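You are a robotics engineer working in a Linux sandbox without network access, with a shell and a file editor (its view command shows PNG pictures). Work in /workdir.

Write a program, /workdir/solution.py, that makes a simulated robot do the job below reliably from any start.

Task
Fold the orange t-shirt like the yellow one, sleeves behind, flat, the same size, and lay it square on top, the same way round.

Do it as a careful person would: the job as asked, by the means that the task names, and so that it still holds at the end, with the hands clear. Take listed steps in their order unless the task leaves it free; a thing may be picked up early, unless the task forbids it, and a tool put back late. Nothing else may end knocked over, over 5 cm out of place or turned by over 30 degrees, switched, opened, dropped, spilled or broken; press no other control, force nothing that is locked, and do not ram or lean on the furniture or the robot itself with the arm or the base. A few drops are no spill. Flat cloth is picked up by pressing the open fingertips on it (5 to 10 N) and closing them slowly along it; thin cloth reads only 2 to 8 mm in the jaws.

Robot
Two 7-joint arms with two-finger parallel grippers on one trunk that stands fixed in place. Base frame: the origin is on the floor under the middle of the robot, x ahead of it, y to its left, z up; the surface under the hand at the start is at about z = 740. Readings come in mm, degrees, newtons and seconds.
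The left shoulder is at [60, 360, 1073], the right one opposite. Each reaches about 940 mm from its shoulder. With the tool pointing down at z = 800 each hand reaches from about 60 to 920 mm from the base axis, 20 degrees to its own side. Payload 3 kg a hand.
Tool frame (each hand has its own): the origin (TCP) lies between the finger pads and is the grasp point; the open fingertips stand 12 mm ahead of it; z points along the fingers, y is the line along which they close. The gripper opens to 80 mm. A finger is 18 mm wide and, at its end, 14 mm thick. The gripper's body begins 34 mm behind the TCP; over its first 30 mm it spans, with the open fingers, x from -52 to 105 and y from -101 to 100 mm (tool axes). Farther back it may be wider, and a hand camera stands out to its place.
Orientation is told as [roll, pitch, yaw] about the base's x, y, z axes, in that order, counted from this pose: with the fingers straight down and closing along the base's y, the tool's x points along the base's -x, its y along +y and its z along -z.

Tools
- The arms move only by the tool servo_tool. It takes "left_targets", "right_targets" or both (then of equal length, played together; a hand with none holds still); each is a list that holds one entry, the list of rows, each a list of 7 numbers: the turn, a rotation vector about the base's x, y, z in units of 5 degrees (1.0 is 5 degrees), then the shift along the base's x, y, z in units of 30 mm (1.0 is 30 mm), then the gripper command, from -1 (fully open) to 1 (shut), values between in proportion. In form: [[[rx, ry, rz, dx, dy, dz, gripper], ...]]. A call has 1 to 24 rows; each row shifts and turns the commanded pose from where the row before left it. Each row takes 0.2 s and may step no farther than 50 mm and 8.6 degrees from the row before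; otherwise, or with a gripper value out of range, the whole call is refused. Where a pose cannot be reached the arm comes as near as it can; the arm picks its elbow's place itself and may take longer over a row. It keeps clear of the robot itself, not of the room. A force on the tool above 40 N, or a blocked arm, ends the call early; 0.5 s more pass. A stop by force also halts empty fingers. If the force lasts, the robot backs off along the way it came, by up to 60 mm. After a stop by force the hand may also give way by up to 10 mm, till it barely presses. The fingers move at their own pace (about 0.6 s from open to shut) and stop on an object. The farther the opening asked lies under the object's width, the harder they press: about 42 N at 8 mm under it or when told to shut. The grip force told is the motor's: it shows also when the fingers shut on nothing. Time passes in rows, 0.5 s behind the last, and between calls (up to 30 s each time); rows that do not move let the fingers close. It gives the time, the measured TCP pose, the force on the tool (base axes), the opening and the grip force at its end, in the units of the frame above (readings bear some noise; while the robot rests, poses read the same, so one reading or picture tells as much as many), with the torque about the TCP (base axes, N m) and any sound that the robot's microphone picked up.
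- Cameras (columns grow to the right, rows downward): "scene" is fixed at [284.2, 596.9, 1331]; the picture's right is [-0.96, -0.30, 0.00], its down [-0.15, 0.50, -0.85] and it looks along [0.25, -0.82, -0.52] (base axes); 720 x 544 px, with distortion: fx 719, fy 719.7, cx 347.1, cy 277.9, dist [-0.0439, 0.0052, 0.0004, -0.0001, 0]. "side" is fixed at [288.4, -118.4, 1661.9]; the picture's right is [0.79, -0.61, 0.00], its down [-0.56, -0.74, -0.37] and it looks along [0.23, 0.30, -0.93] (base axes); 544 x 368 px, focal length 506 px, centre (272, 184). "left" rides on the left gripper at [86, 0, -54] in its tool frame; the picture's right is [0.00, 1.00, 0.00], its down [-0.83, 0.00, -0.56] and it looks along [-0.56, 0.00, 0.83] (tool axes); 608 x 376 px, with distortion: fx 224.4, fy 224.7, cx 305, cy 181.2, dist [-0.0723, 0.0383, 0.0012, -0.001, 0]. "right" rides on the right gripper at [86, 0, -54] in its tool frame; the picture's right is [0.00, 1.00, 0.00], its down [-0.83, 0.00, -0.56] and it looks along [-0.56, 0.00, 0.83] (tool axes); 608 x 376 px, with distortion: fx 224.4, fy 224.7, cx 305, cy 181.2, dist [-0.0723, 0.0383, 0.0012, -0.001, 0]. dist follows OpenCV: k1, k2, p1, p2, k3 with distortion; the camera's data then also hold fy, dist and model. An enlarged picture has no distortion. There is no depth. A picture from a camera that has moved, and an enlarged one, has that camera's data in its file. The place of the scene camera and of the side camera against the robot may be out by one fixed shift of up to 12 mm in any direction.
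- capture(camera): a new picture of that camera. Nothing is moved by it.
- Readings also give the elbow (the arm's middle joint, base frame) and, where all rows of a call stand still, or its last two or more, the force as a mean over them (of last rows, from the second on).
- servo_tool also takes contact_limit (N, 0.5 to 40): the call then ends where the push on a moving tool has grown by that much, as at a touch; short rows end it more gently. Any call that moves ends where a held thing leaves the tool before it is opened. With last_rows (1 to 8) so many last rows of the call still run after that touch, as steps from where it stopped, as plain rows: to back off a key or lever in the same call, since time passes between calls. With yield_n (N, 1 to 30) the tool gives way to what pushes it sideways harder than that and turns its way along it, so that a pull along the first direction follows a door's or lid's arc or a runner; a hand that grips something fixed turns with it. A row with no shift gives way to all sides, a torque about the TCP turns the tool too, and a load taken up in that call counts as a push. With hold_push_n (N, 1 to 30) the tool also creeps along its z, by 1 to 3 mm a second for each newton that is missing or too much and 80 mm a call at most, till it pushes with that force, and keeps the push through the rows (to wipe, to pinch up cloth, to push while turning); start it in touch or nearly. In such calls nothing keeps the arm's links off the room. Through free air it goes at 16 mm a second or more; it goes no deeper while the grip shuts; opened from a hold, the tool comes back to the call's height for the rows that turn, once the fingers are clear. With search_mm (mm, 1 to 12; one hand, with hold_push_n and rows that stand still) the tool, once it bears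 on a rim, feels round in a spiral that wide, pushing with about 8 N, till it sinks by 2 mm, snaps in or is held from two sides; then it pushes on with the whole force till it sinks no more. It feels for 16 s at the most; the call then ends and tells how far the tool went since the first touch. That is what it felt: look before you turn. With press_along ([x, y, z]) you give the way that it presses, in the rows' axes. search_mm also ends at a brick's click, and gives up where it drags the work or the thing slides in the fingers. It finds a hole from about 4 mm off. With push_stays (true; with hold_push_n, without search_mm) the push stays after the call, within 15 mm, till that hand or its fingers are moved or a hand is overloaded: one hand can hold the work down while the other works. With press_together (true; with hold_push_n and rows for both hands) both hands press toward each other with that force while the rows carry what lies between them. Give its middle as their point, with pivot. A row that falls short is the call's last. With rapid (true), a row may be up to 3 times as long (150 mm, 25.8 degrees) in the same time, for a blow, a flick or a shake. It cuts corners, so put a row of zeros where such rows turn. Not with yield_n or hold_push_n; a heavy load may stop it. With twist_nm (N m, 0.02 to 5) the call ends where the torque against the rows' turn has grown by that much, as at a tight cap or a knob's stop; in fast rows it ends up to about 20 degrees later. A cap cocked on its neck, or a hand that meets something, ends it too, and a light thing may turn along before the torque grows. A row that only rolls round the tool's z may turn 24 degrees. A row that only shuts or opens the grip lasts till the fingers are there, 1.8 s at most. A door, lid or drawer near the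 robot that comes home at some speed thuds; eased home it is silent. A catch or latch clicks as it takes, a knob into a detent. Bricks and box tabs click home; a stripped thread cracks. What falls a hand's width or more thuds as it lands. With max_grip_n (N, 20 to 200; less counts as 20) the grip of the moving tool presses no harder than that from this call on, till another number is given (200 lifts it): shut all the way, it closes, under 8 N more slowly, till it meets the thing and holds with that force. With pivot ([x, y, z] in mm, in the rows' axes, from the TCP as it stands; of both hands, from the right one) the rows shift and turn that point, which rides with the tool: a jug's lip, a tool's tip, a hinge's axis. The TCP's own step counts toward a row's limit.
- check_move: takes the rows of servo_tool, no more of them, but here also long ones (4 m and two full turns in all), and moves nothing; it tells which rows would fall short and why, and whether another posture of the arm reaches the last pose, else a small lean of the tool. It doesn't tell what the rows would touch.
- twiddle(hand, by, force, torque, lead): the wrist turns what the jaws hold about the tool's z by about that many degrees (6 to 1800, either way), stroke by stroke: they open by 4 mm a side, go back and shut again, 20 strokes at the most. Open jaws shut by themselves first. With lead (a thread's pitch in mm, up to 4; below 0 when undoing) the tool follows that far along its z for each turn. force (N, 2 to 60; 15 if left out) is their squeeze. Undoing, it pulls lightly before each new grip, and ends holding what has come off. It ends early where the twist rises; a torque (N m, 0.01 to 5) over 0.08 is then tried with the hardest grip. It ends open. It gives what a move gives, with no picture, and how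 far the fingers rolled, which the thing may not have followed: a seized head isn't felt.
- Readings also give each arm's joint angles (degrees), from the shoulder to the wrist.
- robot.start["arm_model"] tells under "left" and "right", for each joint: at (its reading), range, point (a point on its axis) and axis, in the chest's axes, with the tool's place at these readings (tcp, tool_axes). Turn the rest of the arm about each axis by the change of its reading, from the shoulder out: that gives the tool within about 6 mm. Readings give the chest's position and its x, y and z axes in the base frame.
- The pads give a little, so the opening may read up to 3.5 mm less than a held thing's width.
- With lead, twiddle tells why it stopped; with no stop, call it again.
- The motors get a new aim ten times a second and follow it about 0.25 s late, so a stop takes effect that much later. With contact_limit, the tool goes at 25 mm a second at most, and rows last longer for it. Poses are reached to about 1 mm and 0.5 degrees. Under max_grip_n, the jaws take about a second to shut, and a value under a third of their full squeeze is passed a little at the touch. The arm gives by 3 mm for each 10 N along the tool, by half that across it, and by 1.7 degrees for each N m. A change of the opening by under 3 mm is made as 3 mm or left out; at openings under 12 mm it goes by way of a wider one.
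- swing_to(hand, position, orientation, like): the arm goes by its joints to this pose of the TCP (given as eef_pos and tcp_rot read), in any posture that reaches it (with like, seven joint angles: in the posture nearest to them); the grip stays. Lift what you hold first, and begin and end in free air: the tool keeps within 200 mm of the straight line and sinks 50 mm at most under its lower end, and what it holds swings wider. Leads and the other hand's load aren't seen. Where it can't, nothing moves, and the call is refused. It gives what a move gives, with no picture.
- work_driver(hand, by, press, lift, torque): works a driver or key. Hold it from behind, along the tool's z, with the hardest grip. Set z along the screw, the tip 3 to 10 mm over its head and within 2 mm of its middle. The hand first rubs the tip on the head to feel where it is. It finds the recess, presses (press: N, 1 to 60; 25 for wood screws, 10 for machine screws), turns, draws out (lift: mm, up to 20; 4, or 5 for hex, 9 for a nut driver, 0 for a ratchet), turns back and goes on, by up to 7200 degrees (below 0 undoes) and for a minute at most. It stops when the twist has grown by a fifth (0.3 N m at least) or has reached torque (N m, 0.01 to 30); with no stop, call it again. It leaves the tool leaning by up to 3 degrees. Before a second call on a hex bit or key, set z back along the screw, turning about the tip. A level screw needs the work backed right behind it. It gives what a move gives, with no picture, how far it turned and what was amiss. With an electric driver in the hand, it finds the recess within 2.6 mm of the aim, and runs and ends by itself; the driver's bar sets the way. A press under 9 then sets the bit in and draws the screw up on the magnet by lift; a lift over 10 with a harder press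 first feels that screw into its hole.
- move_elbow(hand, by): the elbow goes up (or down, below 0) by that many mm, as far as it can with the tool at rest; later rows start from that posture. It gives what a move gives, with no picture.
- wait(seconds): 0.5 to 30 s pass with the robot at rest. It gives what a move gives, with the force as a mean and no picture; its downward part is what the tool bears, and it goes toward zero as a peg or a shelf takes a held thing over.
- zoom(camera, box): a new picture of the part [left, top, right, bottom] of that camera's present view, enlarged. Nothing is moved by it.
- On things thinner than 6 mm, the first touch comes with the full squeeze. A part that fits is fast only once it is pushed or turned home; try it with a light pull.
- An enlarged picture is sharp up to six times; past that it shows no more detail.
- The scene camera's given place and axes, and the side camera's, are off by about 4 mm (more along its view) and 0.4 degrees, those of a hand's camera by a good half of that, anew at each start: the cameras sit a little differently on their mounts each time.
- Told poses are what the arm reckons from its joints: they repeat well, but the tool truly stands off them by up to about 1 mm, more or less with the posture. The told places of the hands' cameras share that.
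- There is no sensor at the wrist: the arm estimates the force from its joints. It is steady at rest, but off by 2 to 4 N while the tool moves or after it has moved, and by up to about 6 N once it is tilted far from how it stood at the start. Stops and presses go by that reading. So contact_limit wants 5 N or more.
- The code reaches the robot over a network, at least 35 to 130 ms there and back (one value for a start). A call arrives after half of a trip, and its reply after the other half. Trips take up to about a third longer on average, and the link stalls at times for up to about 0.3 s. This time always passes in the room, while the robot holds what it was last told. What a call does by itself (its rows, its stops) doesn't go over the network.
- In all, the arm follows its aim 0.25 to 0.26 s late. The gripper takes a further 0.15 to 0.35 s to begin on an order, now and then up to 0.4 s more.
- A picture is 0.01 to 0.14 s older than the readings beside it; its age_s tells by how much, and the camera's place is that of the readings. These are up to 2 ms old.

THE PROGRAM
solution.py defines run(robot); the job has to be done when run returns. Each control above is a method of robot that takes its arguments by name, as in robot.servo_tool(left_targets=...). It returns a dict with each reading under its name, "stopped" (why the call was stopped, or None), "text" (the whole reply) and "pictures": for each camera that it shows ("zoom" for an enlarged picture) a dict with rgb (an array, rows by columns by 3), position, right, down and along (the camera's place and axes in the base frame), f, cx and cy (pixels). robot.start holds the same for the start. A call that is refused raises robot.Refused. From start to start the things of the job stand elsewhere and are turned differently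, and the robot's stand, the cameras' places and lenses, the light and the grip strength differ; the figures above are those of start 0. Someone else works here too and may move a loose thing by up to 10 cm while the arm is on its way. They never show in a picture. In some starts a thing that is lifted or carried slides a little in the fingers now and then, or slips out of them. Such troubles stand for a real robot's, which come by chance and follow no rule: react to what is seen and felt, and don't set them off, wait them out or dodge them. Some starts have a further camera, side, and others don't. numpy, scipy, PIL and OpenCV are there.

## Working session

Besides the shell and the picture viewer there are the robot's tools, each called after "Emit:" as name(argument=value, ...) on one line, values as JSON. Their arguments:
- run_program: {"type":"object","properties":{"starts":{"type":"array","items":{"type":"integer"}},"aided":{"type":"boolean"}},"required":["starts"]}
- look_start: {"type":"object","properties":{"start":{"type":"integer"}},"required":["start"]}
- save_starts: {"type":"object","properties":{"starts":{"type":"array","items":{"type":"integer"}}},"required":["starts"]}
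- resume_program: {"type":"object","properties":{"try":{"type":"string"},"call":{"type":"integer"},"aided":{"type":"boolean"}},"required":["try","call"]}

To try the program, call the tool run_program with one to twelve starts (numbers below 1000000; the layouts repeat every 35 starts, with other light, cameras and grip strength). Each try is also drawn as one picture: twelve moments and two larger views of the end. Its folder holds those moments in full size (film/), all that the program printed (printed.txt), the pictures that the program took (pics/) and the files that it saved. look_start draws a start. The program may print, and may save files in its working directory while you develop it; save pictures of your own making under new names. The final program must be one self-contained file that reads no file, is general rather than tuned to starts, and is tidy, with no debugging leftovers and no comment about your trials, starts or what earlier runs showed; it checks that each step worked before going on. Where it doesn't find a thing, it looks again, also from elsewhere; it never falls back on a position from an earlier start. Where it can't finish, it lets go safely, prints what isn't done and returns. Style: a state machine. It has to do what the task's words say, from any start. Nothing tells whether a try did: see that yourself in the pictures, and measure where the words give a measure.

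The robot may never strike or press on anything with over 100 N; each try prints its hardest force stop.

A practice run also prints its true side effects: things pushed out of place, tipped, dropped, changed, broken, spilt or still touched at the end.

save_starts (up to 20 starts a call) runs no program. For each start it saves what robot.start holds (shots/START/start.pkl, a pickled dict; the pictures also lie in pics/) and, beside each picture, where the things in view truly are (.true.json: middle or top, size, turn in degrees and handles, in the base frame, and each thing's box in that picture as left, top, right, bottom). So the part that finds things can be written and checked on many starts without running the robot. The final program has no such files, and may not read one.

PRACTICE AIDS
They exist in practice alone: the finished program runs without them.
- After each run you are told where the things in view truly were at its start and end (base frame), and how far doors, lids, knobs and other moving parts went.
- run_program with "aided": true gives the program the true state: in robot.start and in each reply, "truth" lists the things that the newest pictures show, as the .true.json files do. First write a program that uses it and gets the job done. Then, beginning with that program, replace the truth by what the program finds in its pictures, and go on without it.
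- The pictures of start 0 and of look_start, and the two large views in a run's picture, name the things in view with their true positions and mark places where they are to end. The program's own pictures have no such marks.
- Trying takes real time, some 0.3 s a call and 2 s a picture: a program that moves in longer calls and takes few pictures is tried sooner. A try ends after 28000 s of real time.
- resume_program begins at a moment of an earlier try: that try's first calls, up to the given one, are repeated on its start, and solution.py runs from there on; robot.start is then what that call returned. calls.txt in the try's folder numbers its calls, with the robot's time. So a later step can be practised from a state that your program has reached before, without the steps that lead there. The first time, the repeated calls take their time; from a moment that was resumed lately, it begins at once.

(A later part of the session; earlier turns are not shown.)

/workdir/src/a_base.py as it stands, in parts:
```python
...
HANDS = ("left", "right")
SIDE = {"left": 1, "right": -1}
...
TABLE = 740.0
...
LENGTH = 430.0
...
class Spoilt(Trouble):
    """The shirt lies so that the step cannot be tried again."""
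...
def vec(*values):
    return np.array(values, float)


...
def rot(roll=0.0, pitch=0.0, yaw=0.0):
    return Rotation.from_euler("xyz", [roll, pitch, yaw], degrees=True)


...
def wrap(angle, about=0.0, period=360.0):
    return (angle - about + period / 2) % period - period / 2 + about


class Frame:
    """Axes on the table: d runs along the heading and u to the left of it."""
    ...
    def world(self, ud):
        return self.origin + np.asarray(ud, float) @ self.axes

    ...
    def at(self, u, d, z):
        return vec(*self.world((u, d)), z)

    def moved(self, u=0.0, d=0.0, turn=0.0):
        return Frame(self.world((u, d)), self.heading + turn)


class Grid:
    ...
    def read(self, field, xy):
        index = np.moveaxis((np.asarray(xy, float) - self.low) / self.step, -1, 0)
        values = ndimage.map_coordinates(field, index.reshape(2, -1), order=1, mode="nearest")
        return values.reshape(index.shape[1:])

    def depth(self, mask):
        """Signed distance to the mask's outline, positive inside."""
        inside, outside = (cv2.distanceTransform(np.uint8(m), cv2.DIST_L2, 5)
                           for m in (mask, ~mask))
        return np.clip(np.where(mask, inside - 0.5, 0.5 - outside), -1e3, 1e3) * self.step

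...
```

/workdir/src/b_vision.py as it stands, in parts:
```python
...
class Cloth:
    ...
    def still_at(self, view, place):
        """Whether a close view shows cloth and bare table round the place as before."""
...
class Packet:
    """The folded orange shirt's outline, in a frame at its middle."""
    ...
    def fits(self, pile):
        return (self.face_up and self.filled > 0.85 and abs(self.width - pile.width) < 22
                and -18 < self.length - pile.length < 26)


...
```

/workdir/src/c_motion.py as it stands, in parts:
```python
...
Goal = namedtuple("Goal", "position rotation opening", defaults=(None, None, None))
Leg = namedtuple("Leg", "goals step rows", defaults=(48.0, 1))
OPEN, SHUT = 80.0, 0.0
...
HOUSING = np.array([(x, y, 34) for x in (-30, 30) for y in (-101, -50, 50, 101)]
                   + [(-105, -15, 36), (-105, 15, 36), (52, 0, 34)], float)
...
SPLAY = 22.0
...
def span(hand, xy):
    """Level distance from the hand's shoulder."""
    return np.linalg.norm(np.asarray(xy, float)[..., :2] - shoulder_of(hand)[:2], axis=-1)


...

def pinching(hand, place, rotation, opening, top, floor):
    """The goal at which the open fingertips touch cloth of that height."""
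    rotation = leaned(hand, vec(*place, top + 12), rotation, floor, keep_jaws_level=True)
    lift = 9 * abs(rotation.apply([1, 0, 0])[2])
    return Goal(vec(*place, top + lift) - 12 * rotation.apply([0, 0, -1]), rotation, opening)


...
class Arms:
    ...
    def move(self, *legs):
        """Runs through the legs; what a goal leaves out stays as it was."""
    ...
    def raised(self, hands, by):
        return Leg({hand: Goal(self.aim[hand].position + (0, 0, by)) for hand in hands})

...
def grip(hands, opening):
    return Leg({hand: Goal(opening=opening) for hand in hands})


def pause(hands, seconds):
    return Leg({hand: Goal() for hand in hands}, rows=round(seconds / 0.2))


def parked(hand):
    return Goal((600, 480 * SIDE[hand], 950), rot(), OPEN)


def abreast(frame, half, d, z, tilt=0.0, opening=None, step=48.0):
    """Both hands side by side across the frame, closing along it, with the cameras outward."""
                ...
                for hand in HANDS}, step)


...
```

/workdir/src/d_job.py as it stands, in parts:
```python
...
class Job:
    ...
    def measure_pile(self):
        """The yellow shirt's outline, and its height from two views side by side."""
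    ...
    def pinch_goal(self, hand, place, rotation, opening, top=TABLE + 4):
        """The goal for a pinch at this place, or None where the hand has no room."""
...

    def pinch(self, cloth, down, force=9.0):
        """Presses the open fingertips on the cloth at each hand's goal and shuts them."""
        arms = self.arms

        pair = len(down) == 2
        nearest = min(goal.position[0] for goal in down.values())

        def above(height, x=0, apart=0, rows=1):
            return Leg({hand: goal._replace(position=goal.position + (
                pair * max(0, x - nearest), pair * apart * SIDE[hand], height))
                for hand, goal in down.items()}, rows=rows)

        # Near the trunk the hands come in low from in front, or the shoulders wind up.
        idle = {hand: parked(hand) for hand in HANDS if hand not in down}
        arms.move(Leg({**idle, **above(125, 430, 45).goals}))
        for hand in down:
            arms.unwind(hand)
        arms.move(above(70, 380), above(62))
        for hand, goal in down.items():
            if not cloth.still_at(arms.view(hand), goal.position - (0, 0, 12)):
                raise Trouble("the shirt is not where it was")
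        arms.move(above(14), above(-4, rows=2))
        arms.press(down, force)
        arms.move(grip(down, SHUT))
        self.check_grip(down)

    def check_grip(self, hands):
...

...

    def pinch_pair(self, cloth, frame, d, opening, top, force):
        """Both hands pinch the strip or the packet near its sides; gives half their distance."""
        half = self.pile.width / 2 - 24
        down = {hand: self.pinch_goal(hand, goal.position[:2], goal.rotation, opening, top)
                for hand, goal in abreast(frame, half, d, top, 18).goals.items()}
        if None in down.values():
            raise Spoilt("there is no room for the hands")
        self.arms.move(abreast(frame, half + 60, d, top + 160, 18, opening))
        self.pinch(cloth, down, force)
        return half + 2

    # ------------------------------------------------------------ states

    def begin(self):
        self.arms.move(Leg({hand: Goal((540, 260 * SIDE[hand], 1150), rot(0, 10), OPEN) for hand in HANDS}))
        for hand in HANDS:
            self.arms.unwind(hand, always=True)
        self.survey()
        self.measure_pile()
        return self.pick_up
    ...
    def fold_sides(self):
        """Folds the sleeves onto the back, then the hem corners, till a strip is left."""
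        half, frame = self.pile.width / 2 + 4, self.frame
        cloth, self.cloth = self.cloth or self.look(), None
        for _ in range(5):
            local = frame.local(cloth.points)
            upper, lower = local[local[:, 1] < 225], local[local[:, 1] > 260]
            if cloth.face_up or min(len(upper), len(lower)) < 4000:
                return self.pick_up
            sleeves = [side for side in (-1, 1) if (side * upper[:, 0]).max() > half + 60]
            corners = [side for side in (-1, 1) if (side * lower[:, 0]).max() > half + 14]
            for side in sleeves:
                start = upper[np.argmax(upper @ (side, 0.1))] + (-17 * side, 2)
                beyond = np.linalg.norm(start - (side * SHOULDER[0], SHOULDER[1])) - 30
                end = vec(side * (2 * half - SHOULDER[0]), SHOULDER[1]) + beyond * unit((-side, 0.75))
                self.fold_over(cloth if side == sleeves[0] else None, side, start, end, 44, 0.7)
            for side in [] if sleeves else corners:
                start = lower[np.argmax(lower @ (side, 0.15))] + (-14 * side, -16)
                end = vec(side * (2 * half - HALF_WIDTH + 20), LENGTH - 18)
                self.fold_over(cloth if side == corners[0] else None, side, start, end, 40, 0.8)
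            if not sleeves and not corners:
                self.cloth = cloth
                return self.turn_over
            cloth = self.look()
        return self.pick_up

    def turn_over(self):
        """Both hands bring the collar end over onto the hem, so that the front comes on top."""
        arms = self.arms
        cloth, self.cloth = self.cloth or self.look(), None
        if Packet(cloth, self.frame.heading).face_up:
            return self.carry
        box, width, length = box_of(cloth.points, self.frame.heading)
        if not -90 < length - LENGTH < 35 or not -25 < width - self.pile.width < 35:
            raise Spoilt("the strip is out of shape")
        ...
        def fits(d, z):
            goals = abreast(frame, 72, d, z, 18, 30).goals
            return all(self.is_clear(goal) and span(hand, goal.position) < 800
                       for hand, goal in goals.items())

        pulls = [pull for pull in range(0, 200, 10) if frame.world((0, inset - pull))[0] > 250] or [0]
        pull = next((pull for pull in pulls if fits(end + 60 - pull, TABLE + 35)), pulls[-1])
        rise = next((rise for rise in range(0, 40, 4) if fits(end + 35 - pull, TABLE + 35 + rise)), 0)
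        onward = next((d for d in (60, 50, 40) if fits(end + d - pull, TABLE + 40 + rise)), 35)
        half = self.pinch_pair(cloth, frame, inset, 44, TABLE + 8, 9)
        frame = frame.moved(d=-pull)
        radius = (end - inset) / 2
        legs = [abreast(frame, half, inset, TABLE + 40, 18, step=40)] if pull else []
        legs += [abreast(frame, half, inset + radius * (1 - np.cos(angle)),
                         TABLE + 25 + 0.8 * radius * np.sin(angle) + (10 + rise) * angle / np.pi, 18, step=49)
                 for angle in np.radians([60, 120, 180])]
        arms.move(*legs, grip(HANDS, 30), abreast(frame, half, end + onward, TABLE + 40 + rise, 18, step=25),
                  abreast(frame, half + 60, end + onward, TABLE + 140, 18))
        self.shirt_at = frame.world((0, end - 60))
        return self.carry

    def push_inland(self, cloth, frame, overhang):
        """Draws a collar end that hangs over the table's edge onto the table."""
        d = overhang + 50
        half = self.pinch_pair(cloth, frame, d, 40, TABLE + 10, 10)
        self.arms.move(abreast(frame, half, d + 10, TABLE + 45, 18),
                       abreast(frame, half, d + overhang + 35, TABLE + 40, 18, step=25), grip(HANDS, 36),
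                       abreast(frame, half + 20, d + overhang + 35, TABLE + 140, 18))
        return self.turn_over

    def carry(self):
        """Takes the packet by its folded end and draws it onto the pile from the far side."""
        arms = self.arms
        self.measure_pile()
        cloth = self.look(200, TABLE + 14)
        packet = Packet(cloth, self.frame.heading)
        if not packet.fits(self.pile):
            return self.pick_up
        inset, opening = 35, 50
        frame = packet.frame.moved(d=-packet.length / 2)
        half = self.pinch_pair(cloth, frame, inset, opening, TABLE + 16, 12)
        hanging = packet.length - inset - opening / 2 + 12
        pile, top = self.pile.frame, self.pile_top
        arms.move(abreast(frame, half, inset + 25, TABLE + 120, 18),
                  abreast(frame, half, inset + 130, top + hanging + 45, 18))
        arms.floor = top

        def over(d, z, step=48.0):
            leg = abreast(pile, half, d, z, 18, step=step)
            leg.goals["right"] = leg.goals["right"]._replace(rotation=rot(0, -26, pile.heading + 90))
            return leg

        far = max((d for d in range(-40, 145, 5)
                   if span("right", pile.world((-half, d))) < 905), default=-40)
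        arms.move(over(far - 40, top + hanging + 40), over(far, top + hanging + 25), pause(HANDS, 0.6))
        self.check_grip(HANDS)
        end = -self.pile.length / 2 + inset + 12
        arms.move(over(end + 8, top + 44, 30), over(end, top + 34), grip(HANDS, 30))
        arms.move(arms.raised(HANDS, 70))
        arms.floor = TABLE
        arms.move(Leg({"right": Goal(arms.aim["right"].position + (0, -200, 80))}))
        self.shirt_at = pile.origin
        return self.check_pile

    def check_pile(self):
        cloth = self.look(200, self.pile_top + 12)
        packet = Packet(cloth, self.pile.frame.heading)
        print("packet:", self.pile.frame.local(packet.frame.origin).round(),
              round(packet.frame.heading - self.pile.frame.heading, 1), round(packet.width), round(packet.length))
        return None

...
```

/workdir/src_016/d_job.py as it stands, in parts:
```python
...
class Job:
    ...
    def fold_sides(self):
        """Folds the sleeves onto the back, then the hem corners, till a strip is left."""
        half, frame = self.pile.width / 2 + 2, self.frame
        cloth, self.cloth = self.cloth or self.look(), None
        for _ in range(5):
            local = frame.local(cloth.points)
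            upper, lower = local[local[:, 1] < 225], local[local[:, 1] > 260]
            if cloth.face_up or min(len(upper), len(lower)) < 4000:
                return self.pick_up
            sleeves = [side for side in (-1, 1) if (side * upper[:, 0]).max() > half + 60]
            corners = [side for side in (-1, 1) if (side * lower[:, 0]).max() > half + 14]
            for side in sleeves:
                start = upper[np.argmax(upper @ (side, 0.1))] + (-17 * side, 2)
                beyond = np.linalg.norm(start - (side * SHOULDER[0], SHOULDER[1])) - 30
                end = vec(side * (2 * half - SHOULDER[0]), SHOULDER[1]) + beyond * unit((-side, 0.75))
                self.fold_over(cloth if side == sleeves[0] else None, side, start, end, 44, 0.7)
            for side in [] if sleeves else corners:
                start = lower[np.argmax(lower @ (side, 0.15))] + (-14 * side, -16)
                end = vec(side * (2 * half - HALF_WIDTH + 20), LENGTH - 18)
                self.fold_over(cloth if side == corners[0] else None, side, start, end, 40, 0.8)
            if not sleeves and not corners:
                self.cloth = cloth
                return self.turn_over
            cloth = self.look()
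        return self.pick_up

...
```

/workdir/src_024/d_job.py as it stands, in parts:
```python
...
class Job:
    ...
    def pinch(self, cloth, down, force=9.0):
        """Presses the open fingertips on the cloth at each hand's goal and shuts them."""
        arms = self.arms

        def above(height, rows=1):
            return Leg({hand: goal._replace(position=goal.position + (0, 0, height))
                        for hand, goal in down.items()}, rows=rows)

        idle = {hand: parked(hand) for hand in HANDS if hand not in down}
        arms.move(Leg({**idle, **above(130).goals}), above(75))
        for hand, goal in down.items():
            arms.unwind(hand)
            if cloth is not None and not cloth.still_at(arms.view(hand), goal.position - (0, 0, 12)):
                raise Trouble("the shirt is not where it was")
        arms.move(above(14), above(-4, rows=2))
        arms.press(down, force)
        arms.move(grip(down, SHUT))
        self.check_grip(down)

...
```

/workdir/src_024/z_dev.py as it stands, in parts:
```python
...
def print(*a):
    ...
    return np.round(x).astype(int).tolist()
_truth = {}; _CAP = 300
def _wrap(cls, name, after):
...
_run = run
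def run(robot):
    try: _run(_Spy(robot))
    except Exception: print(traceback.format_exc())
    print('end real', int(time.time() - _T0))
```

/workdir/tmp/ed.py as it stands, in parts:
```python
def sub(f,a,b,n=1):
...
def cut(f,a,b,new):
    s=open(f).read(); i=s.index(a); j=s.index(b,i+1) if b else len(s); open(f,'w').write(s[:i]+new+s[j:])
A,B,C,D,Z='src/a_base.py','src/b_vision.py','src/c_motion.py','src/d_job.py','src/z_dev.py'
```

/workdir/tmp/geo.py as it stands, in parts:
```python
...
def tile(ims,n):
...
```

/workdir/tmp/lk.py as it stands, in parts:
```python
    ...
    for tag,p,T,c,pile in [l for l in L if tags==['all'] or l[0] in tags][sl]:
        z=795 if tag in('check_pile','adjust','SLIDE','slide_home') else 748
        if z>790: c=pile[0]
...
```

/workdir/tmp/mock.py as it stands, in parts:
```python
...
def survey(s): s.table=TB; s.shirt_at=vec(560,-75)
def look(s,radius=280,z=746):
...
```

```bash
cd /workdir; python - <<'E'
exec(open('tmp/ed.py').read())
sub(D,'''        arms = self.arms

        pair =''','''        arms = self.arms
        pair =''')
sub(D,'if not cloth.still_at(','if cloth is not None and not cloth.still_at(')
cut(D,'    def pinch_pair(','    # ------------------------------------------------------------ states','''    def pinch_pair(self, cloth, frame, d, top):
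        """Both hands pinch the strip or the packet near its sides; gives half their distance."""
        half = max(self.pile.width / 2 - 22, 72)
        down = {hand: self.pinch_goal(hand, goal.position[:2], goal.rotation, 44, top)
                for hand, goal in abreast(frame, half, d, top, SPLAY).goals.items()}
        if None in down.values():
            raise Spoilt("there is no room for the hands")
        self.pinch(cloth, down)
        return half + 2

    def transfer(self, cloth, packet, level, target, top):
        """Takes the packet by its fold and draws it onto the target from the far side."""
        arms, inset = self.arms, 14
        frame = packet.frame.moved(d=-packet.length / 2)
        half = self.pinch_pair(cloth, frame, inset, level + 16)
        high = max(level, top) + packet.length + 8
        far, end = touchdown(target), inset + 4 - packet.length / 2
        arms.move(abreast(frame, half, inset + 25, level + 120, SPLAY),
                  abreast(frame, half, inset + 130, high + 25, SPLAY))
        arms.floor = top
        arms.move(abreast(target, half, far - 40, high + 15, SPLAY),
                  abreast(target, half, far, top + packet.length + 6, SPLAY), pause(HANDS, 0.6))
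        self.check_grip(HANDS)
        arms.move(abreast(target, half, end + 8, top + 44, SPLAY, step=30),
                  abreast(target, half, end, top + 34, SPLAY), grip(HANDS, 30))
        arms.move(arms.raised(HANDS, 70))
        arms.floor = TABLE
        arms.move(Leg({"right": Goal(arms.aim["right"].position + (0, -200, 80))}))
        self.shirt_at = target.origin

    def push_pile(self, by):
        """The left hand's open fingers push the pile along itself by its lowest shirt."""
        arms, way = self.arms, np.sign(by)
        frame = self.pile.frame.moved(turn=0 if by > 0 else 180)
        # Outward the hand leans away from the packet; inward the pile is bare.
        rotation = rot(0, 38 if by > 0 else 0, wrap(frame.heading + 180, -60))
        behind = 12 * rotation.apply([0, 0, 1])

        def tips(d, height, step=48.0):
            position = frame.at(0, d - self.pile.length / 2, TABLE + height) + behind
            return Leg({"left": Goal(position, rotation, OPEN)}, step)

        arms.move(Leg({hand: parked(hand) for hand in HANDS}))
        arms.move(tips(-45, 160), tips(-40, 14))
        arms.move(tips(abs(by) - 4, 14, 12), tips(abs(by) - 40, 16), tips(abs(by) - 50, 160))
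        arms.move(Leg({"left": parked("left")}))
        self.pile.frame = self.pile.frame.moved(d=way * abs(by))

''')
s=open(D).read()
i=s.index('    def turn_over(self)'); 
body=s[i:].replace(', 18, 30)',', SPLAY, 30)').replace(', 18, step',', SPLAY, step').replace(', 18)',', SPLAY)')
body=body.replace('self.pinch_pair(cloth, frame, inset, 44, TABLE + 8, 9)','self.pinch_pair(cloth, frame, inset, TABLE + 8)').replace('self.pinch_pair(cloth, frame, d, 40, TABLE + 10, 10)','self.pinch_pair(cloth, frame, d, TABLE + 10)').replace('abreast(frame, 72, d','abreast(frame, 74, d')
open(D,'w').write(s[:i]+body)
cut(D,'    def carry(self):','def run(robot):','''    def carry(self):
        """Lays the packet on the pile; a pile that the right hand cannot span is drawn near."""
        cloth = self.look(200, TABLE + 14)
        packet = Packet(cloth, self.frame.heading)
        if not packet.fits(self.pile):
            return self.pick_up
        self.measure_pile()
        if touchdown(self.pile.frame) < 55 and self.pile_home is None:
            return self.draw_pile_near
        self.transfer(cloth, packet, TABLE, self.pile.frame, self.pile_top)
        return self.check_pile

    def draw_pile_near(self):
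        self.pile_home = self.pile.frame
        self.push_pile(-next((d for d in range(20, 130, 5)
                              if touchdown(self.pile.frame.moved(d=-d)) >= 70), 130))
        self.survey()
        return self.carry

    def check_pile(self):
        """The packet has to cover the pile squarely, with nothing sticking out."""
        pile = self.pile
        cloth = self.look(200, self.pile_top + 12)
        packet = Packet(cloth, pile.frame.heading)
        size, local = vec(pile.width, pile.length), pile.frame.local(cloth.points)
        beyond = np.concatenate([local.max(0), -local.min(0)]) - np.tile(size / 2, 2)
        aside = (abs(pile.frame.local(cloth.pile)) - size / 2).max(1)
        in_place = np.count_nonzero((aside > 25) & (aside < 60)) < 300
        square = abs(packet.frame.heading - pile.frame.heading) < 7
        print("edges beyond the pile's:", beyond.round())
        if packet.fits(pile) and in_place and square and -21 < beyond.min() and beyond.max() < 14:
            return self.push_pile_back
        self.cloth = cloth
        self.misses += 1
        return self.take_off

    def take_off(self):
        """Takes a badly laid packet back to the table, every other time to be folded anew."""
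        cloth, self.cloth = self.cloth or self.look(200, self.pile_top + 12), None
        packet = Packet(cloth, self.pile.frame.heading)
        if self.misses % 2 and abs(packet.width - self.pile.width) < 30 and packet.filled > 0.8:
            target = self.frame.moved(d=LENGTH / 2 + 40)
            self.transfer(cloth, packet, self.pile_top, target, TABLE - 4)
            return self.carry
        place = cloth.grid.xy[np.unravel_index(np.argmax(cloth.depth), cloth.depth.shape)]
        self.pinch(cloth, {"left": pinching("left", place, rot(), 44, self.pile_top + 16, self.pile_top)})
        self.holder, self.corner_held, self.sleeve_side = "left", False, 0
        self.arms.move(self.arms.raised(["left"], 300))
        return self.take_corner

    def push_pile_back(self):
        if self.pile_home is None:
            return None
        self.push_pile(self.pile.frame.local(self.pile_home.origin)[1])
        self.shirt_at = self.pile.frame.origin
        packet = Packet(self.look(200, self.pile_top + 12), self.pile.frame.heading)
        print("pile from its place:", self.pile_home.local(packet.frame.origin).round())
        return None


''')
sub(C,'''def pinching(''','''def touchdown(target):
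    """How far past the target's middle both hands can hang the packet."""
    return max((d for d in range(-120, 125, 5) if all(
        span(hand, target.world((74 * SIDE[hand], d))) < 910 for hand in HANDS)), default=-120)


def pinching(''')
sub(D,'''        arms, way = self.arms, np.sign(by)
''','''        arms = self.arms
''')
sub(D,'moved(d=way * abs(by))','moved(d=by)')
sub(D,'self.pile.width / 2 + 4, self.frame','self.pile.width / 2 + 2, self.frame')
sub(Z,"_CAP = 300","_CAP = 330")
E
sed -i "s/'adjust','SLIDE','slide_home'/'take_off','push_pile_back'/" tmp/lk.py
sh mk.sh src/z_dev.py; python tmp/mock.py 2>&1 | tail -5; python - <<'E'
exec(open('src/a_base.py').read()+open('src/b_vision.py').read()+open('src/c_motion.py').read())
r=rot(0,38,wrap(20+180,-60)); print(r.apply([0,0,-1]).round(2), r.apply(HOUSING).round())
for n,c,h in ((28,(725,339),32),(14,(560,478),9),(27,(497,427),31),(26,(735,319),-17),(23,(819,236),-36),(20,(650,381),-16)):
    f=Frame(c,h); print(n,touchdown(f),next((d for d in range(20,130,5) if touchdown(f.moved(d=-d))>=70),130), span('left',f.world((0,155))))
E
```

```text
state: check_pile
edges beyond the pile's: [11. -7.  3.  3.]
state: push_pile_back
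The orange t-shirt lies folded on the pile.
112.90000000000003
[ 0.58  0.21 -0.79] [[ -32.   96.   45.]
 [ -15.   48.   45.]
 [  20.  -46.   45.]
 [  37.  -94.   45.]
 [ -76.   80.    8.]
 [ -59.   32.    8.]
 [ -25.  -62.    8.]
 [  -7. -110.    8.]
 [  52.   35.   93.]
 [  62.    7.   93.]
 [ -58.  -21.   -5.]]
28 -40 110 798.7905486499506
14 -20 90 668.4033703710792
27 45 25 588.473274704975
26 30 40 827.7401854158653
23 45 25 910.1813411098933
20 65 20 739.3147942525903
```

```bash
cd /workdir; python - <<'E'
exec(open('tmp/ed.py').read())
cut(D,'    def push_pile(self, by):','    # ------------------------------------------------------------ states','''    def push_pile(self, by):
        """The left hand's open fingers push the pile along itself by its lowest shirt."""
        frame, way = self.pile.frame, np.sign(by)
        # On the way out the packet lies on the pile, and the hand leans away from it.
        rotation = rot(0, 38 if by > 0 else 0, frame.heading - 180)
        half_turned = Leg({"left": parked("left")._replace(rotation=rot(0, 0, -90))})

        def tips(travel, height, step=48.0):
            place = frame.at(0, way * (travel - self.pile.length / 2 - 9), TABLE + height)
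            return Leg({"left": Goal(place + 12 * rotation.apply([0, 0, 1]), rotation, OPEN)}, step)

        self.arms.move(Leg({"right": parked("right"), **half_turned.goals}), tips(-35, 160), tips(-30, 14))
        self.arms.move(tips(abs(by), 14, 12), tips(abs(by) - 30, 16), tips(abs(by) - 40, 160), half_turned)
        self.pile.frame = frame.moved(d=by)

''')
sub(C,'d))) < 910 for hand','d))) < 915 for hand')
sub(D,'touchdown(self.pile.frame) < 55','touchdown(self.pile.frame) < 52')
E
sh mk.sh src/z_dev.py; python tmp/mock.py 2>&1 | tail -2; python - <<'E'
exec(open('src/a_base.py').read()+open('src/b_vision.py').read()+open('src/c_motion.py').read())
for n,c,h in ((28,(725,339),32),(14,(560,478),9),(27,(497,427),31),(26,(735,319),-17),(23,(819,236),-36),(20,(650,381),-16)):
    f=Frame(c,h); print(n,touchdown(f),next((d for d in range(20,130,5) if touchdown(f.moved(d=-d))>=70),130), span('left',f.world((0,155))))
E
```

```text
The orange t-shirt lies folded on the pile.
112.90000000000003
28 -35 105 798.7905486499506
14 -10 80 668.4033703710792
27 50 20 588.473274704975
26 40 30 827.7401854158653
23 60 20 910.1813411098933
20 75 20 739.3147942525903
```

Emit:
run_program(starts=[490,492,495,498,499,503,504,510,513,516,517,518], aided=true)

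```text
start 490: the program ran to its end; ended at 331 s after 187 calls; force stops 0; side effects: child tee is still touched; picture: runs/025_start490/film.png
truly, at the start (base frame, mm): orange t-shirt middle [540.0, 55.0, 768.0], its own corners (two of the hem, then the upper outer ends) [[545.0, 98.0, 742.0], [528.0, 29.0, 741.0], [608.0, 72.0, 751.0], [575.0, 125.0, 741.0]], the middle of its top edge [578.0, 108.0, 754.0], 19% lying open; folded yellow t-shirt middle [542.0, 304.0, 771.0], turned -78.0 degrees; folded green t-shirt middle [555.0, 305.0, 750.0], turned -81.0 degrees
truly, at the end (base frame, mm): orange t-shirt middle [557.0, -24.0, 1167.0], its own corners (two of the hem, then the upper outer ends) [[481.0, -26.0, 1080.0], [572.0, -79.0, 927.0], [569.0, -2.0, 989.0], [546.0, 4.0, 1360.0]], the middle of its top edge [539.0, 30.0, 1228.0], 12% lying open

start 492: the program ran to its end; ended at 331 s after 194 calls; force stops 0; side effects: child tee is still touched; picture: runs/025_start492/film.png
truly, at the start (base frame, mm): orange t-shirt middle [580.0, -239.0, 768.0], its own corners (two of the hem, then the upper outer ends) [[594.0, -198.0, 742.0], [563.0, -261.0, 741.0], [649.0, -236.0, 751.0], [629.0, -177.0, 741.0]], the middle of its top edge [628.0, -195.0, 754.0], 19% lying open; folded yellow t-shirt middle [566.0, 64.0, 771.0], turned -100.0 degrees; folded green t-shirt middle [575.0, 50.0, 750.0], turned -103.0 degrees
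truly, at the end (base frame, mm): orange t-shirt middle [533.0, -3.0, 891.0], its own corners (two of the hem, then the upper outer ends) [[593.0, 72.0, 888.0], [540.0, 36.0, 1168.0], [589.0, 61.0, 837.0], [457.0, -107.0, 742.0]], the middle of its top edge [543.0, -42.0, 752.0], 17% lying open; folded yellow t-shirt middle [566.0, 64.0, 771.0], turned -100.0 degrees; folded green t-shirt middle [575.0, 50.0, 750.0], turned -103.0 degrees

start 495: the program ran to its end; ended at 331 s after 190 calls; force stops 0; side effects: child tee is still touched; picture: runs/025_start495/film.png
truly, at the start (base frame, mm): orange t-shirt middle [394.0, 129.0, 768.0], its own corners (two of the hem, then the upper outer ends) [[395.0, 172.0, 742.0], [385.0, 103.0, 741.0], [460.0, 153.0, 751.0], [422.0, 203.0, 741.0]], the middle of its top edge [427.0, 186.0, 754.0], 19% lying open; folded yellow t-shirt middle [467.0, 397.0, 771.0], turned -90.0 degrees; folded green t-shirt middle [478.0, 389.0, 750.0], turned -92.0 degrees
truly, at the end (base frame, mm): orange t-shirt middle [549.0, 25.0, 1124.0], its own corners (two of the hem, then the upper outer ends) [[604.0, 19.0, 1124.0], [570.0, 27.0, 1367.0], [498.0, 64.0, 1061.0], [482.0, -32.0, 910.0]], the middle of its top edge [583.0, 7.0, 965.0], 14% lying open; folded yellow t-shirt middle [467.0, 397.0, 771.0], turned -90.0 degrees; folded green t-shirt middle [478.0, 389.0, 750.0], turned -92.0 degrees

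start 498: the program ran to its end; ended at 333 s after 187 calls; force stops 0; side effects: child tee is still touched; picture: runs/025_start498/film.png
truly, at the start (base frame, mm): orange t-shirt middle [485.0, 56.0, 768.0], its own corners (two of the hem, then the upper outer ends) [[480.0, 99.0, 742.0], [480.0, 28.0, 741.0], [547.0, 88.0, 751.0], [503.0, 133.0, 741.0]], the middle of its top edge [510.0, 116.0, 754.0], 20% lying open; folded yellow t-shirt middle [429.0, 457.0, 771.0], turned -89.0 degrees; folded green t-shirt middle [440.0, 449.0, 750.0], turned -91.0 degrees
truly, at the end (base frame, mm): orange t-shirt middle [277.0, 56.0, 983.0], its own corners (two of the hem, then the upper outer ends) [[262.0, -173.0, 1038.0], [316.0, 63.0, 828.0], [262.0, 303.0, 1053.0], [248.0, -121.0, 990.0]], the middle of its top edge [281.0, 94.0, 926.0], 23% lying open; folded yellow t-shirt middle [429.0, 457.0, 771.0], turned -89.0 degrees; folded green t-shirt middle [440.0, 449.0, 750.0], turned -91.0 degrees

start 499: the program ran to its end; ended at 335 s after 189 calls; force stops 2, the hardest at 40 N; side effects: none; picture: runs/025_start499/film.png
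truly, at the start (base frame, mm): orange t-shirt middle [369.0, 9.0, 768.0], its own corners (two of the hem, then the upper outer ends) [[375.0, 52.0, 742.0], [356.0, -16.0, 741.0], [437.0, 24.0, 751.0], [406.0, 79.0, 741.0]], the middle of its top edge [408.0, 61.0, 754.0], 19% lying open; folded yellow t-shirt middle [457.0, 344.0, 771.0], turned -63.0 degrees; folded green t-shirt middle [469.0, 339.0, 750.0], turned -66.0 degrees
truly, at the end (base frame, mm): orange t-shirt middle [553.0, 54.0, 748.0], its own corners (two of the hem, then the upper outer ends) [[494.0, 129.0, 741.0], [642.0, 285.0, 741.0], [341.0, 141.0, 747.0], [658.0, -161.0, 745.0]], the middle of its top edge [455.0, -90.0, 742.0], 68% lying open; folded yellow t-shirt middle [457.0, 344.0, 771.0], turned -63.0 degrees; folded green t-shirt middle [469.0, 339.0, 750.0], turned -66.0 degrees

start 503: the program ran to its end; ended at 333 s after 183 calls; force stops 1, the hardest at 40 N; side effects: child tee is still touched; picture: runs/025_start503/film.png
truly, at the start (base frame, mm): orange t-shirt middle [434.0, 33.0, 768.0], its own corners (two of the hem, then the upper outer ends) [[452.0, 72.0, 742.0], [415.0, 12.0, 741.0], [503.0, 29.0, 751.0], [489.0, 90.0, 741.0]], the middle of its top edge [486.0, 72.0, 754.0], 19% lying open; folded yellow t-shirt middle [380.0, 409.0, 771.0], turned -76.0 degrees; folded green t-shirt middle [393.0, 410.0, 750.0], turned -78.0 degrees; washing basket middle [895.0, -55.0, 780.0], turned -90.0 degrees
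truly, at the end (base frame, mm): orange t-shirt middle [552.0, 1.0, 1126.0], its own corners (two of the hem, then the upper outer ends) [[583.0, -102.0, 1136.0], [550.0, 11.0, 1381.0], [600.0, 43.0, 1071.0], [509.0, 25.0, 910.0]], the middle of its top edge [589.0, -20.0, 972.0], 12% lying open; washing basket middle [895.0, -55.0, 780.0], turned -90.0 degrees

start 504: the program ran to its end; ended at 331 s after 206 calls; force stops 0; side effects: none; picture: runs/025_start504/film.png
truly, at the start (base frame, mm): orange t-shirt middle [516.0, 67.0, 768.0], its own corners (two of the hem, then the upper outer ends) [[536.0, 106.0, 742.0], [497.0, 47.0, 741.0], [586.0, 61.0, 751.0], [573.0, 122.0, 741.0]], the middle of its top edge [570.0, 105.0, 754.0], 19% lying open; folded yellow t-shirt middle [560.0, 478.0, 771.0], turned -81.0 degrees; folded green t-shirt middle [573.0, 478.0, 750.0], turned -83.0 degrees
truly, at the end (base frame, mm): orange t-shirt middle [501.0, 463.0, 794.0], its own corners (two of the hem, then the upper outer ends) [[585.0, 511.0, 790.0], [587.0, 462.0, 792.0], [553.0, 499.0, 800.0], [539.0, 436.0, 790.0]], the middle of its top edge [611.0, 469.0, 783.0], 28% lying open; folded green t-shirt middle [526.0, 463.0, 750.0], turned -86.0 degrees; folded yellow t-shirt middle [527.0, 466.0, 771.0], turned -83.0 degrees

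start 510: the program ran to its end; ended at 330 s after 191 calls; force stops 0; side effects: child tee is still touched; picture: runs/025_start510/film.png
truly, at the start (base frame, mm): orange t-shirt middle [641.0, 45.0, 768.0], its own corners (two of the hem, then the upper outer ends) [[639.0, 88.0, 742.0], [634.0, 18.0, 741.0], [705.0, 73.0, 751.0], [664.0, 120.0, 741.0]], the middle of its top edge [670.0, 104.0, 754.0], 20% lying open; folded yellow t-shirt middle [650.0, 381.0, 771.0], turned -106.0 degrees; folded green t-shirt middle [657.0, 371.0, 750.0], turned -108.0 degrees
truly, at the end (base frame, mm): orange t-shirt middle [659.0, 70.0, 745.0], its own corners (two of the hem, then the upper outer ends) [[900.0, 176.0, 752.0], [821.0, -128.0, 742.0], [553.0, 97.0, 759.0], [601.0, 267.0, 746.0]], the middle of its top edge [466.0, 65.0, 742.0], 76% lying open; folded green t-shirt middle [657.0, 371.0, 750.0], turned -108.0 degrees; folded yellow t-shirt middle [650.0, 381.0, 771.0], turned -106.0 degrees

start 513: the program ran to its end; ended at 331 s after 186 calls; force stops 0; side effects: child tee is still touched; picture: runs/025_start513/film.png
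truly, at the start (base frame, mm): orange t-shirt middle [611.0, 26.0, 768.0], its own corners (two of the hem, then the upper outer ends) [[650.0, 45.0, 742.0], [583.0, 22.0, 741.0], [662.0, -21.0, 751.0], [689.0, 35.0, 741.0]], the middle of its top edge [676.0, 23.0, 754.0], 20% lying open; folded yellow t-shirt middle [819.0, 235.0, 771.0], turned -126.0 degrees; folded green t-shirt middle [829.0, 226.0, 750.0], turned -128.0 degrees; washing basket middle [877.0, -389.0, 780.0], turned -135.0 degrees
truly, at the end (base frame, mm): orange t-shirt middle [604.0, -37.0, 748.0], its own corners (two of the hem, then the upper outer ends) [[738.0, 179.0, 769.0], [567.0, 51.0, 742.0], [626.0, -286.0, 752.0], [417.0, 95.0, 742.0]], the middle of its top edge [487.0, -160.0, 742.0], 63% lying open; folded yellow t-shirt middle [819.0, 235.0, 771.0], turned -126.0 degrees; folded green t-shirt middle [829.0, 226.0, 750.0], turned -128.0 degrees; washing basket middle [877.0, -389.0, 780.0], turned -135.0 degrees

start 516: the program ran to its end; ended at 331 s after 178 calls; force stops 0; side effects: child tee is still touched; picture: runs/025_start516/film.png
truly, at the start (base frame, mm): orange t-shirt middle [681.0, -41.0, 768.0], its own corners (two of the hem, then the upper outer ends) [[679.0, 2.0, 742.0], [674.0, -68.0, 741.0], [745.0, -13.0, 751.0], [704.0, 34.0, 741.0]], the middle of its top edge [710.0, 18.0, 754.0], 19% lying open; folded yellow t-shirt middle [735.0, 319.0, 771.0], turned -107.0 degrees; folded green t-shirt middle [742.0, 309.0, 750.0], turned -110.0 degrees
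truly, at the end (base frame, mm): orange t-shirt middle [660.0, 172.0, 912.0], its own corners (two of the hem, then the upper outer ends) [[677.0, 214.0, 959.0], [678.0, 175.0, 1121.0], [715.0, 219.0, 859.0], [593.0, 181.0, 744.0]], the middle of its top edge [686.0, 182.0, 793.0], 12% lying open; folded yellow t-shirt middle [735.0, 319.0, 771.0], turned -107.0 degrees; folded green t-shirt middle [742.0, 309.0, 750.0], turned -110.0 degrees

start 517: the program ran to its end; ended at 331 s after 177 calls; force stops 0; side effects: child tee is still touched; picture: runs/025_start517/film.png
truly, at the start (base frame, mm): orange t-shirt middle [470.0, -13.0, 768.0], its own corners (two of the hem, then the upper outer ends) [[472.0, 30.0, 742.0], [461.0, -39.0, 741.0], [536.0, 10.0, 751.0], [499.0, 61.0, 741.0]], the middle of its top edge [504.0, 43.0, 754.0], 19% lying open; folded yellow t-shirt middle [497.0, 427.0, 771.0], turned -59.0 degrees; folded green t-shirt middle [509.0, 423.0, 750.0], turned -61.0 degrees
truly, at the end (base frame, mm): orange t-shirt middle [561.0, -15.0, 748.0], its own corners (two of the hem, then the upper outer ends) [[612.0, 250.0, 742.0], [453.0, 66.0, 748.0], [638.0, -220.0, 774.0], [353.0, 13.0, 744.0]], the middle of its top edge [526.0, -179.0, 742.0], 56% lying open; folded green t-shirt middle [513.0, 427.0, 750.0], turned -63.0 degrees; folded yellow t-shirt middle [501.0, 432.0, 771.0], turned -60.0 degrees; washing basket middle [995.0, -55.0, 780.0], turned -90.0 degrees

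start 518: the program ran to its end; ended at 332 s after 184 calls; force stops 0; side effects: tee pile was pushed out of place; child tee is still touched; picture: runs/025_start518/film.png
truly, at the start (base frame, mm): orange t-shirt middle [659.0, -3.0, 768.0], its own corners (two of the hem, then the upper outer ends) [[655.0, 40.0, 742.0], [652.0, -31.0, 741.0], [721.0, 27.0, 751.0], [679.0, 73.0, 741.0]], the middle of its top edge [685.0, 56.0, 754.0], 19% lying open; folded yellow t-shirt middle [725.0, 339.0, 771.0], turned -58.0 degrees; folded green t-shirt middle [737.0, 334.0, 750.0], turned -61.0 degrees
truly, at the end (base frame, mm): orange t-shirt middle [508.0, -93.0, 967.0], its own corners (two of the hem, then the upper outer ends) [[513.0, -349.0, 1057.0], [536.0, -124.0, 854.0], [509.0, 159.0, 1065.0], [507.0, -227.0, 791.0]], the middle of its top edge [519.0, 20.0, 868.0], 22% lying open; folded yellow t-shirt middle [637.0, 278.0, 771.0], turned -56.0 degrees; folded green t-shirt middle [648.0, 274.0, 750.0], turned -59.0 degrees
```

```bash
cd /workdir; python tmp/lg.py 025 | sed 's/if o.get.*TimeoutError: cap/CAP/'
```

```text
490 L0: begin pick_up corner lay_out draw c_flat sides turn_over carry <there is no room for the hands> pick_up corner change_hands corner lay_out pick_up corner change_hands corner CAP 329.5 end real 2605
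492 L2: begin pick_up corner lay_out draw c_flat sides <there is no cloth in the fingers> sides turn_over carry c_pile take_off corner change_hands corner lay_out pick_up corner change_hands CAP 328.9 end real 2604
495 L5: begin pick_up corner lay_out draw c_flat sides turn_over carry pick_up corner <the hanging tip was missed> pick_up corner change_hands corner lay_out pick_up corner CAP 328.7 end real 2812
498 L8: begin pick_up corner lay_out draw c_flat sides turn_over carry pick_up corner change_hands corner lay_out pick_up corner lay_out draw pick_up corner change_hands corner lay_out CAP 329.6 end real 2764
499 L9: begin pick_up corner lay_out draw c_flat sides ! <stopped in row 1 (left hand): the force on > sides turn_over ! <stopped in row 1 (right hand): the force on> turn_over carry <there is no room for the hands> pick_up corner change_hands corner lay_out pick_up CAP 329.2 end real 2384
503 L13: begin pick_up corner lay_out draw c_flat sides ! <stopped in row 1 (left hand): the force on > sides <there is no cloth in the fingers> sides turn_over carry c_pile take_off carry pick_up corner change_hands corner CAP 325.3 end real 2433
504 L14: begin pick_up corner lay_out draw c_flat sides turn_over carry draw_pile_near carry c_pile push_pile_back ! ! ! ! ! ! ! ! ! ! ! ! ! <a place is out of reach> push_pile_back ! ! ! ! ! ! ! ! ! ! ! ! ! <a place is out of reach> push_pile_back ! ! ! ! ! ! ! ! ! ! ! ! ! <a place is out of reach> push_pile_back ! ! ! ! ! ! ! ! ! ! ! ! ! <a place is out of reach> push_pile_back ! ! ! ! ! ! CAP 329.7 end real 2088
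510 L20: begin pick_up corner lay_out draw c_flat pick_up corner change_hands corner lay_out pick_up corner lay_out draw c_flat pick_up corner lay_out draw c_flat sides CAP 328.8 end real 2673
513 L23: begin pick_up corner lay_out draw c_flat sides turn_over carry c_pile take_off carry pick_up corner change_hands corner change_hands corner change_hands corner lay_out CAP 327.5 end real 2761
516 L26: begin pick_up corner lay_out draw c_flat sides ! ! turn_over carry pick_up corner ! ! ! ! ! ! ! ! ! ! ! ! ! <a place is out of reach> pick_up corner change_hands corner lay_out pick_up corner change_hands CAP 328.6 end real 2689
517 L27: begin pick_up corner lay_out draw c_flat sides turn_over carry c_pile take_off carry pick_up corner change_hands corner lay_out CAP 327.6 end real 2629
518 L28: begin pick_up corner lay_out draw c_flat sides ! ! turn_over turn_over carry draw_pile_near carry <there is no room for the hands> pick_up corner change_hands corner lay_out pick_up corner lay_out CAP 328.3 end real 2437
```

```bash
cd /workdir; for d in runs/025_start*; do echo "${d##*start}: $(grep -E 'packet \[|edges|body' $d/log.txt | sed -E 's/^ *[0-9.]+ +//; s/packet //; s/edges beyond the pile.s:/E/; s/body.*(\[[ 0-9.]+\]) collar ([0-9.]+).*/B\1c\2/' | tr '\n' ';' | cut -c1-330)"; done; python tmp/lk.py 025 carry 6 1.15 150 0,1
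```

```text
490: B[1.5 3.6 8. ]c3.8;[192, 436] 0.96 8.6;[186, 218] 0.98 5.9;
492: B[1.6 4.6 8.6]c6.7;[183, 430] 0.99 13.0;[180, 218] 0.99 15.3;[221, 214] 0.88 -12.1;E [28. -4. 12.  3.];[221, 214] 0.88 -12.1;
495: B[2.2 7.4 9.9]c7.4;[188, 435] 0.95 3.8;[186, 427] 0.95 3.8;
498: B[ 3.4  7.5 10.6]c9.2;[184, 436] 0.9 -4.3;[179, 425] 0.91 -4.3;
499: B[ 2.1  6.1 18.2]c4.3;[179, 443] 0.94 10.1;[186, 422] 0.95 11.3;[205, 235] 0.86 9.5;
503: B[ 1.8  5.1 10.3]c4.0;[185, 432] 0.96 4.2;[185, 234] 0.97 4.1;[219, 229] 0.89 17.7;E [ 8.  5. 21.  5.];[219, 229] 0.89 17.7;[243, 234] 0.84 2.7;
504: B[1.7 5.  7.7]c3.7;[178, 438] 0.97 -0.0;[192, 218] 0.95 -1.0;[190, 214] 0.97 -0.0;[202, 217] 0.93 12.3;E [  2. -18.  11.  12.];
510: B[ 3.   9.8 12.7]c21.4;B[ 2.1 18.  51.2]c35.7;B[2.5 4.4 6.5]c5.7;
513: B[2.1 6.  9. ]c24.7;[183, 432] 0.94 -21.7;[184, 205] 0.96 -20.3;[196, 187] 0.93 -40.4;E [ 13. -27.  -3.   3.];[196, 187] 0.93 -40.4;[242, 208] 0.85 -26.1;
516: B[2.5 4.6 6.9]c9.9;[184, 442] 0.96 1.8;[183, 440] 0.95 2.0;
517: B[1.8 5.8 7.6]c4.1;[181, 444] 0.98 3.0;[183, 228] 0.97 3.4;[198, 213] 0.94 29.6;E [  4. -25.  12.  18.];[198, 213] 0.94 29.6;[218, 228] 0.88 1.0;
518: B[ 2.7  8.3 10.7]c16.0;[186, 430] 0.94 -0.9;[183, 408] 0.97 -1.0;[187, 215] 0.98 0.7;[188, 214] 0.98 0.0;
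```

View /workdir/tmp/a.png

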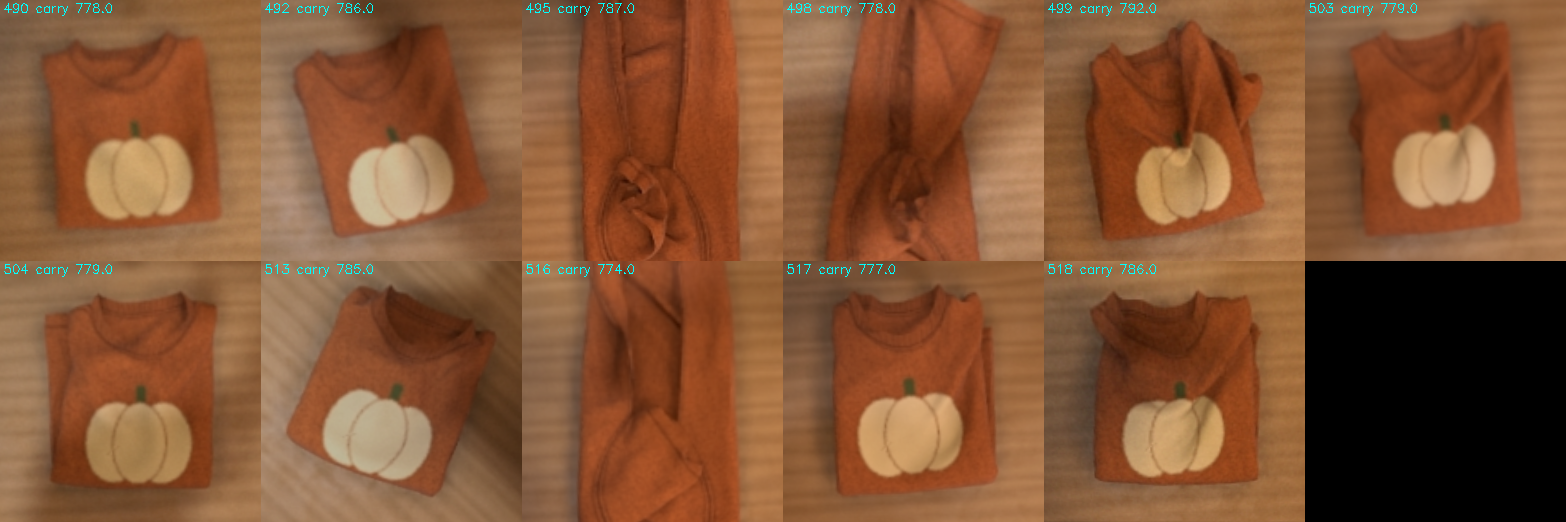

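```bash
cd /workdir; grep -A3 'state: turn_over' runs/025_start495/log.txt | head -5; python tmp/lk.py 025 check_pile 5 1.0 150 0,1; cp tmp/a.png tmp/b.png; python tmp/lk.py 025 carry 5 1.0 150 1,2 "[503,513,517]"; python -c "
import cv2,numpy as np
a=cv2.imread('tmp/a.png');b=cv2.imread('tmp/b.png');cv2.imwrite('tmp/a.png',np.vstack([b,np.pad(a,((0,0),(0,b.shape[1]-a.shape[1]),(0,0)))]))"; for s in 492 503 504 513 517; do grep -E 'pinch|pile \[' runs/025_start$s/log.txt | grep -B1 -A1 'pile \[' | tail -n +3 | cut -c1-200 | head -4; done
```

```text
 152.6 state: turn_over
 152.6   packet [188, 435] 0.95 3.8
 152.6 state: carry
 155.4   look carry call 88 area 69536   top 787.0
--
 170.0   pinch call 98 l[399, -228, 759] F8.8 w2.0 q[49, 47, 11, 109, 1, 4, -23] r[430, -376, 759] F6.8 w2.2 q[-11, 20, 6, 150, 49, 26, -156]
 185.8   pile [563, 62] -9.6 [181, 216, 792] [566.0, 64.0, 771.0] -100.0
 196.9   pinch call 115 l[439, -225, 762] F9.5 w4.0 q[46, 48, 11, 105, 0, 7, -23] r[476, -372, 761] F6.7 w5.5 q[-2, 23, -2, 142, 46, 31, -153]
--
 188.8   pinch call 109 l[290, 114, 758] F10.0 w3.0 q[30, 20, 19, 151, 133, 10, -171] r[302, -40, 758] F9.6 w6.7 q[0, 36, 47, 158, 24, -20, -80]
 203.3   pile [380, 409] 14.3 [190, 223, 776] [380.0, 409.0, 771.0] -76.0
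 214.0   pinch call 125 l[474, 131, 758] F6.6 w5.2 q[36, 27, -5, 136, 81, 20, -132] r[485, -22, 761] F10.0 w6.3 q[4, 38, 32, 132, 16, 6, -82]
--
 161.2   pinch call 93 l[417, 181, 758] F10.3 w3.1 q[21, 22, 8, 147, 86, 16, -146] r[416, 27, 758] F8.9 w2.9 q[15, 37, 32, 136, 25, -3, -76]
 178.5   pile [557, 477] 9.2 [186, 221, 789] [560.0, 479.0, 771.0] -81.0
 205.0   pile [477, 460] 11.6 [188, 223, 787] [480.0, 464.0, 771.0] -80.0
--
 155.5   pinch call 89 l[466, 126, 758] F9.6 w2.8 q[-14, 34, 36, 141, 14, 12, -107] r[413, -15, 758] F6.6 w5.2 q[7, 40, 42, 140, 52, -20, -84]
 174.7   pile [816, 239] -36.0 [189, 218, 794] [819.0, 235.0, 771.0] -126.0
 185.1   pinch call 106 l[561, 94, 761] F9.7 w7.2 q[-10, 42, 33, 122, 2, 22, -96] r[508, -50, 761] F9.1 w7.4 q[-1, 40, 24, 131, -48, -4, -6]
--
 184.3   pinch call 98 l[370, 72, 758] F14.8 w3.6 q[28, 26, 19, 141, 106, 7, -149] r[379, -83, 756] F7.9 w3.6 q[-10, 36, 48, 151, 43, -10, -106]
 205.2   pile [496, 422] 32.1 [185, 222, 787] [497.0, 427.0, 771.0] -59.0
 216.2   pinch call 115 l[511, 76, 762] F7.2 w6.5 q[30, 32, 4, 128, 67, 17, -118] r[521, -77, 758] F7.9 w6.8 q[-1, 37, 30, 131, 22, 8, -93]
```

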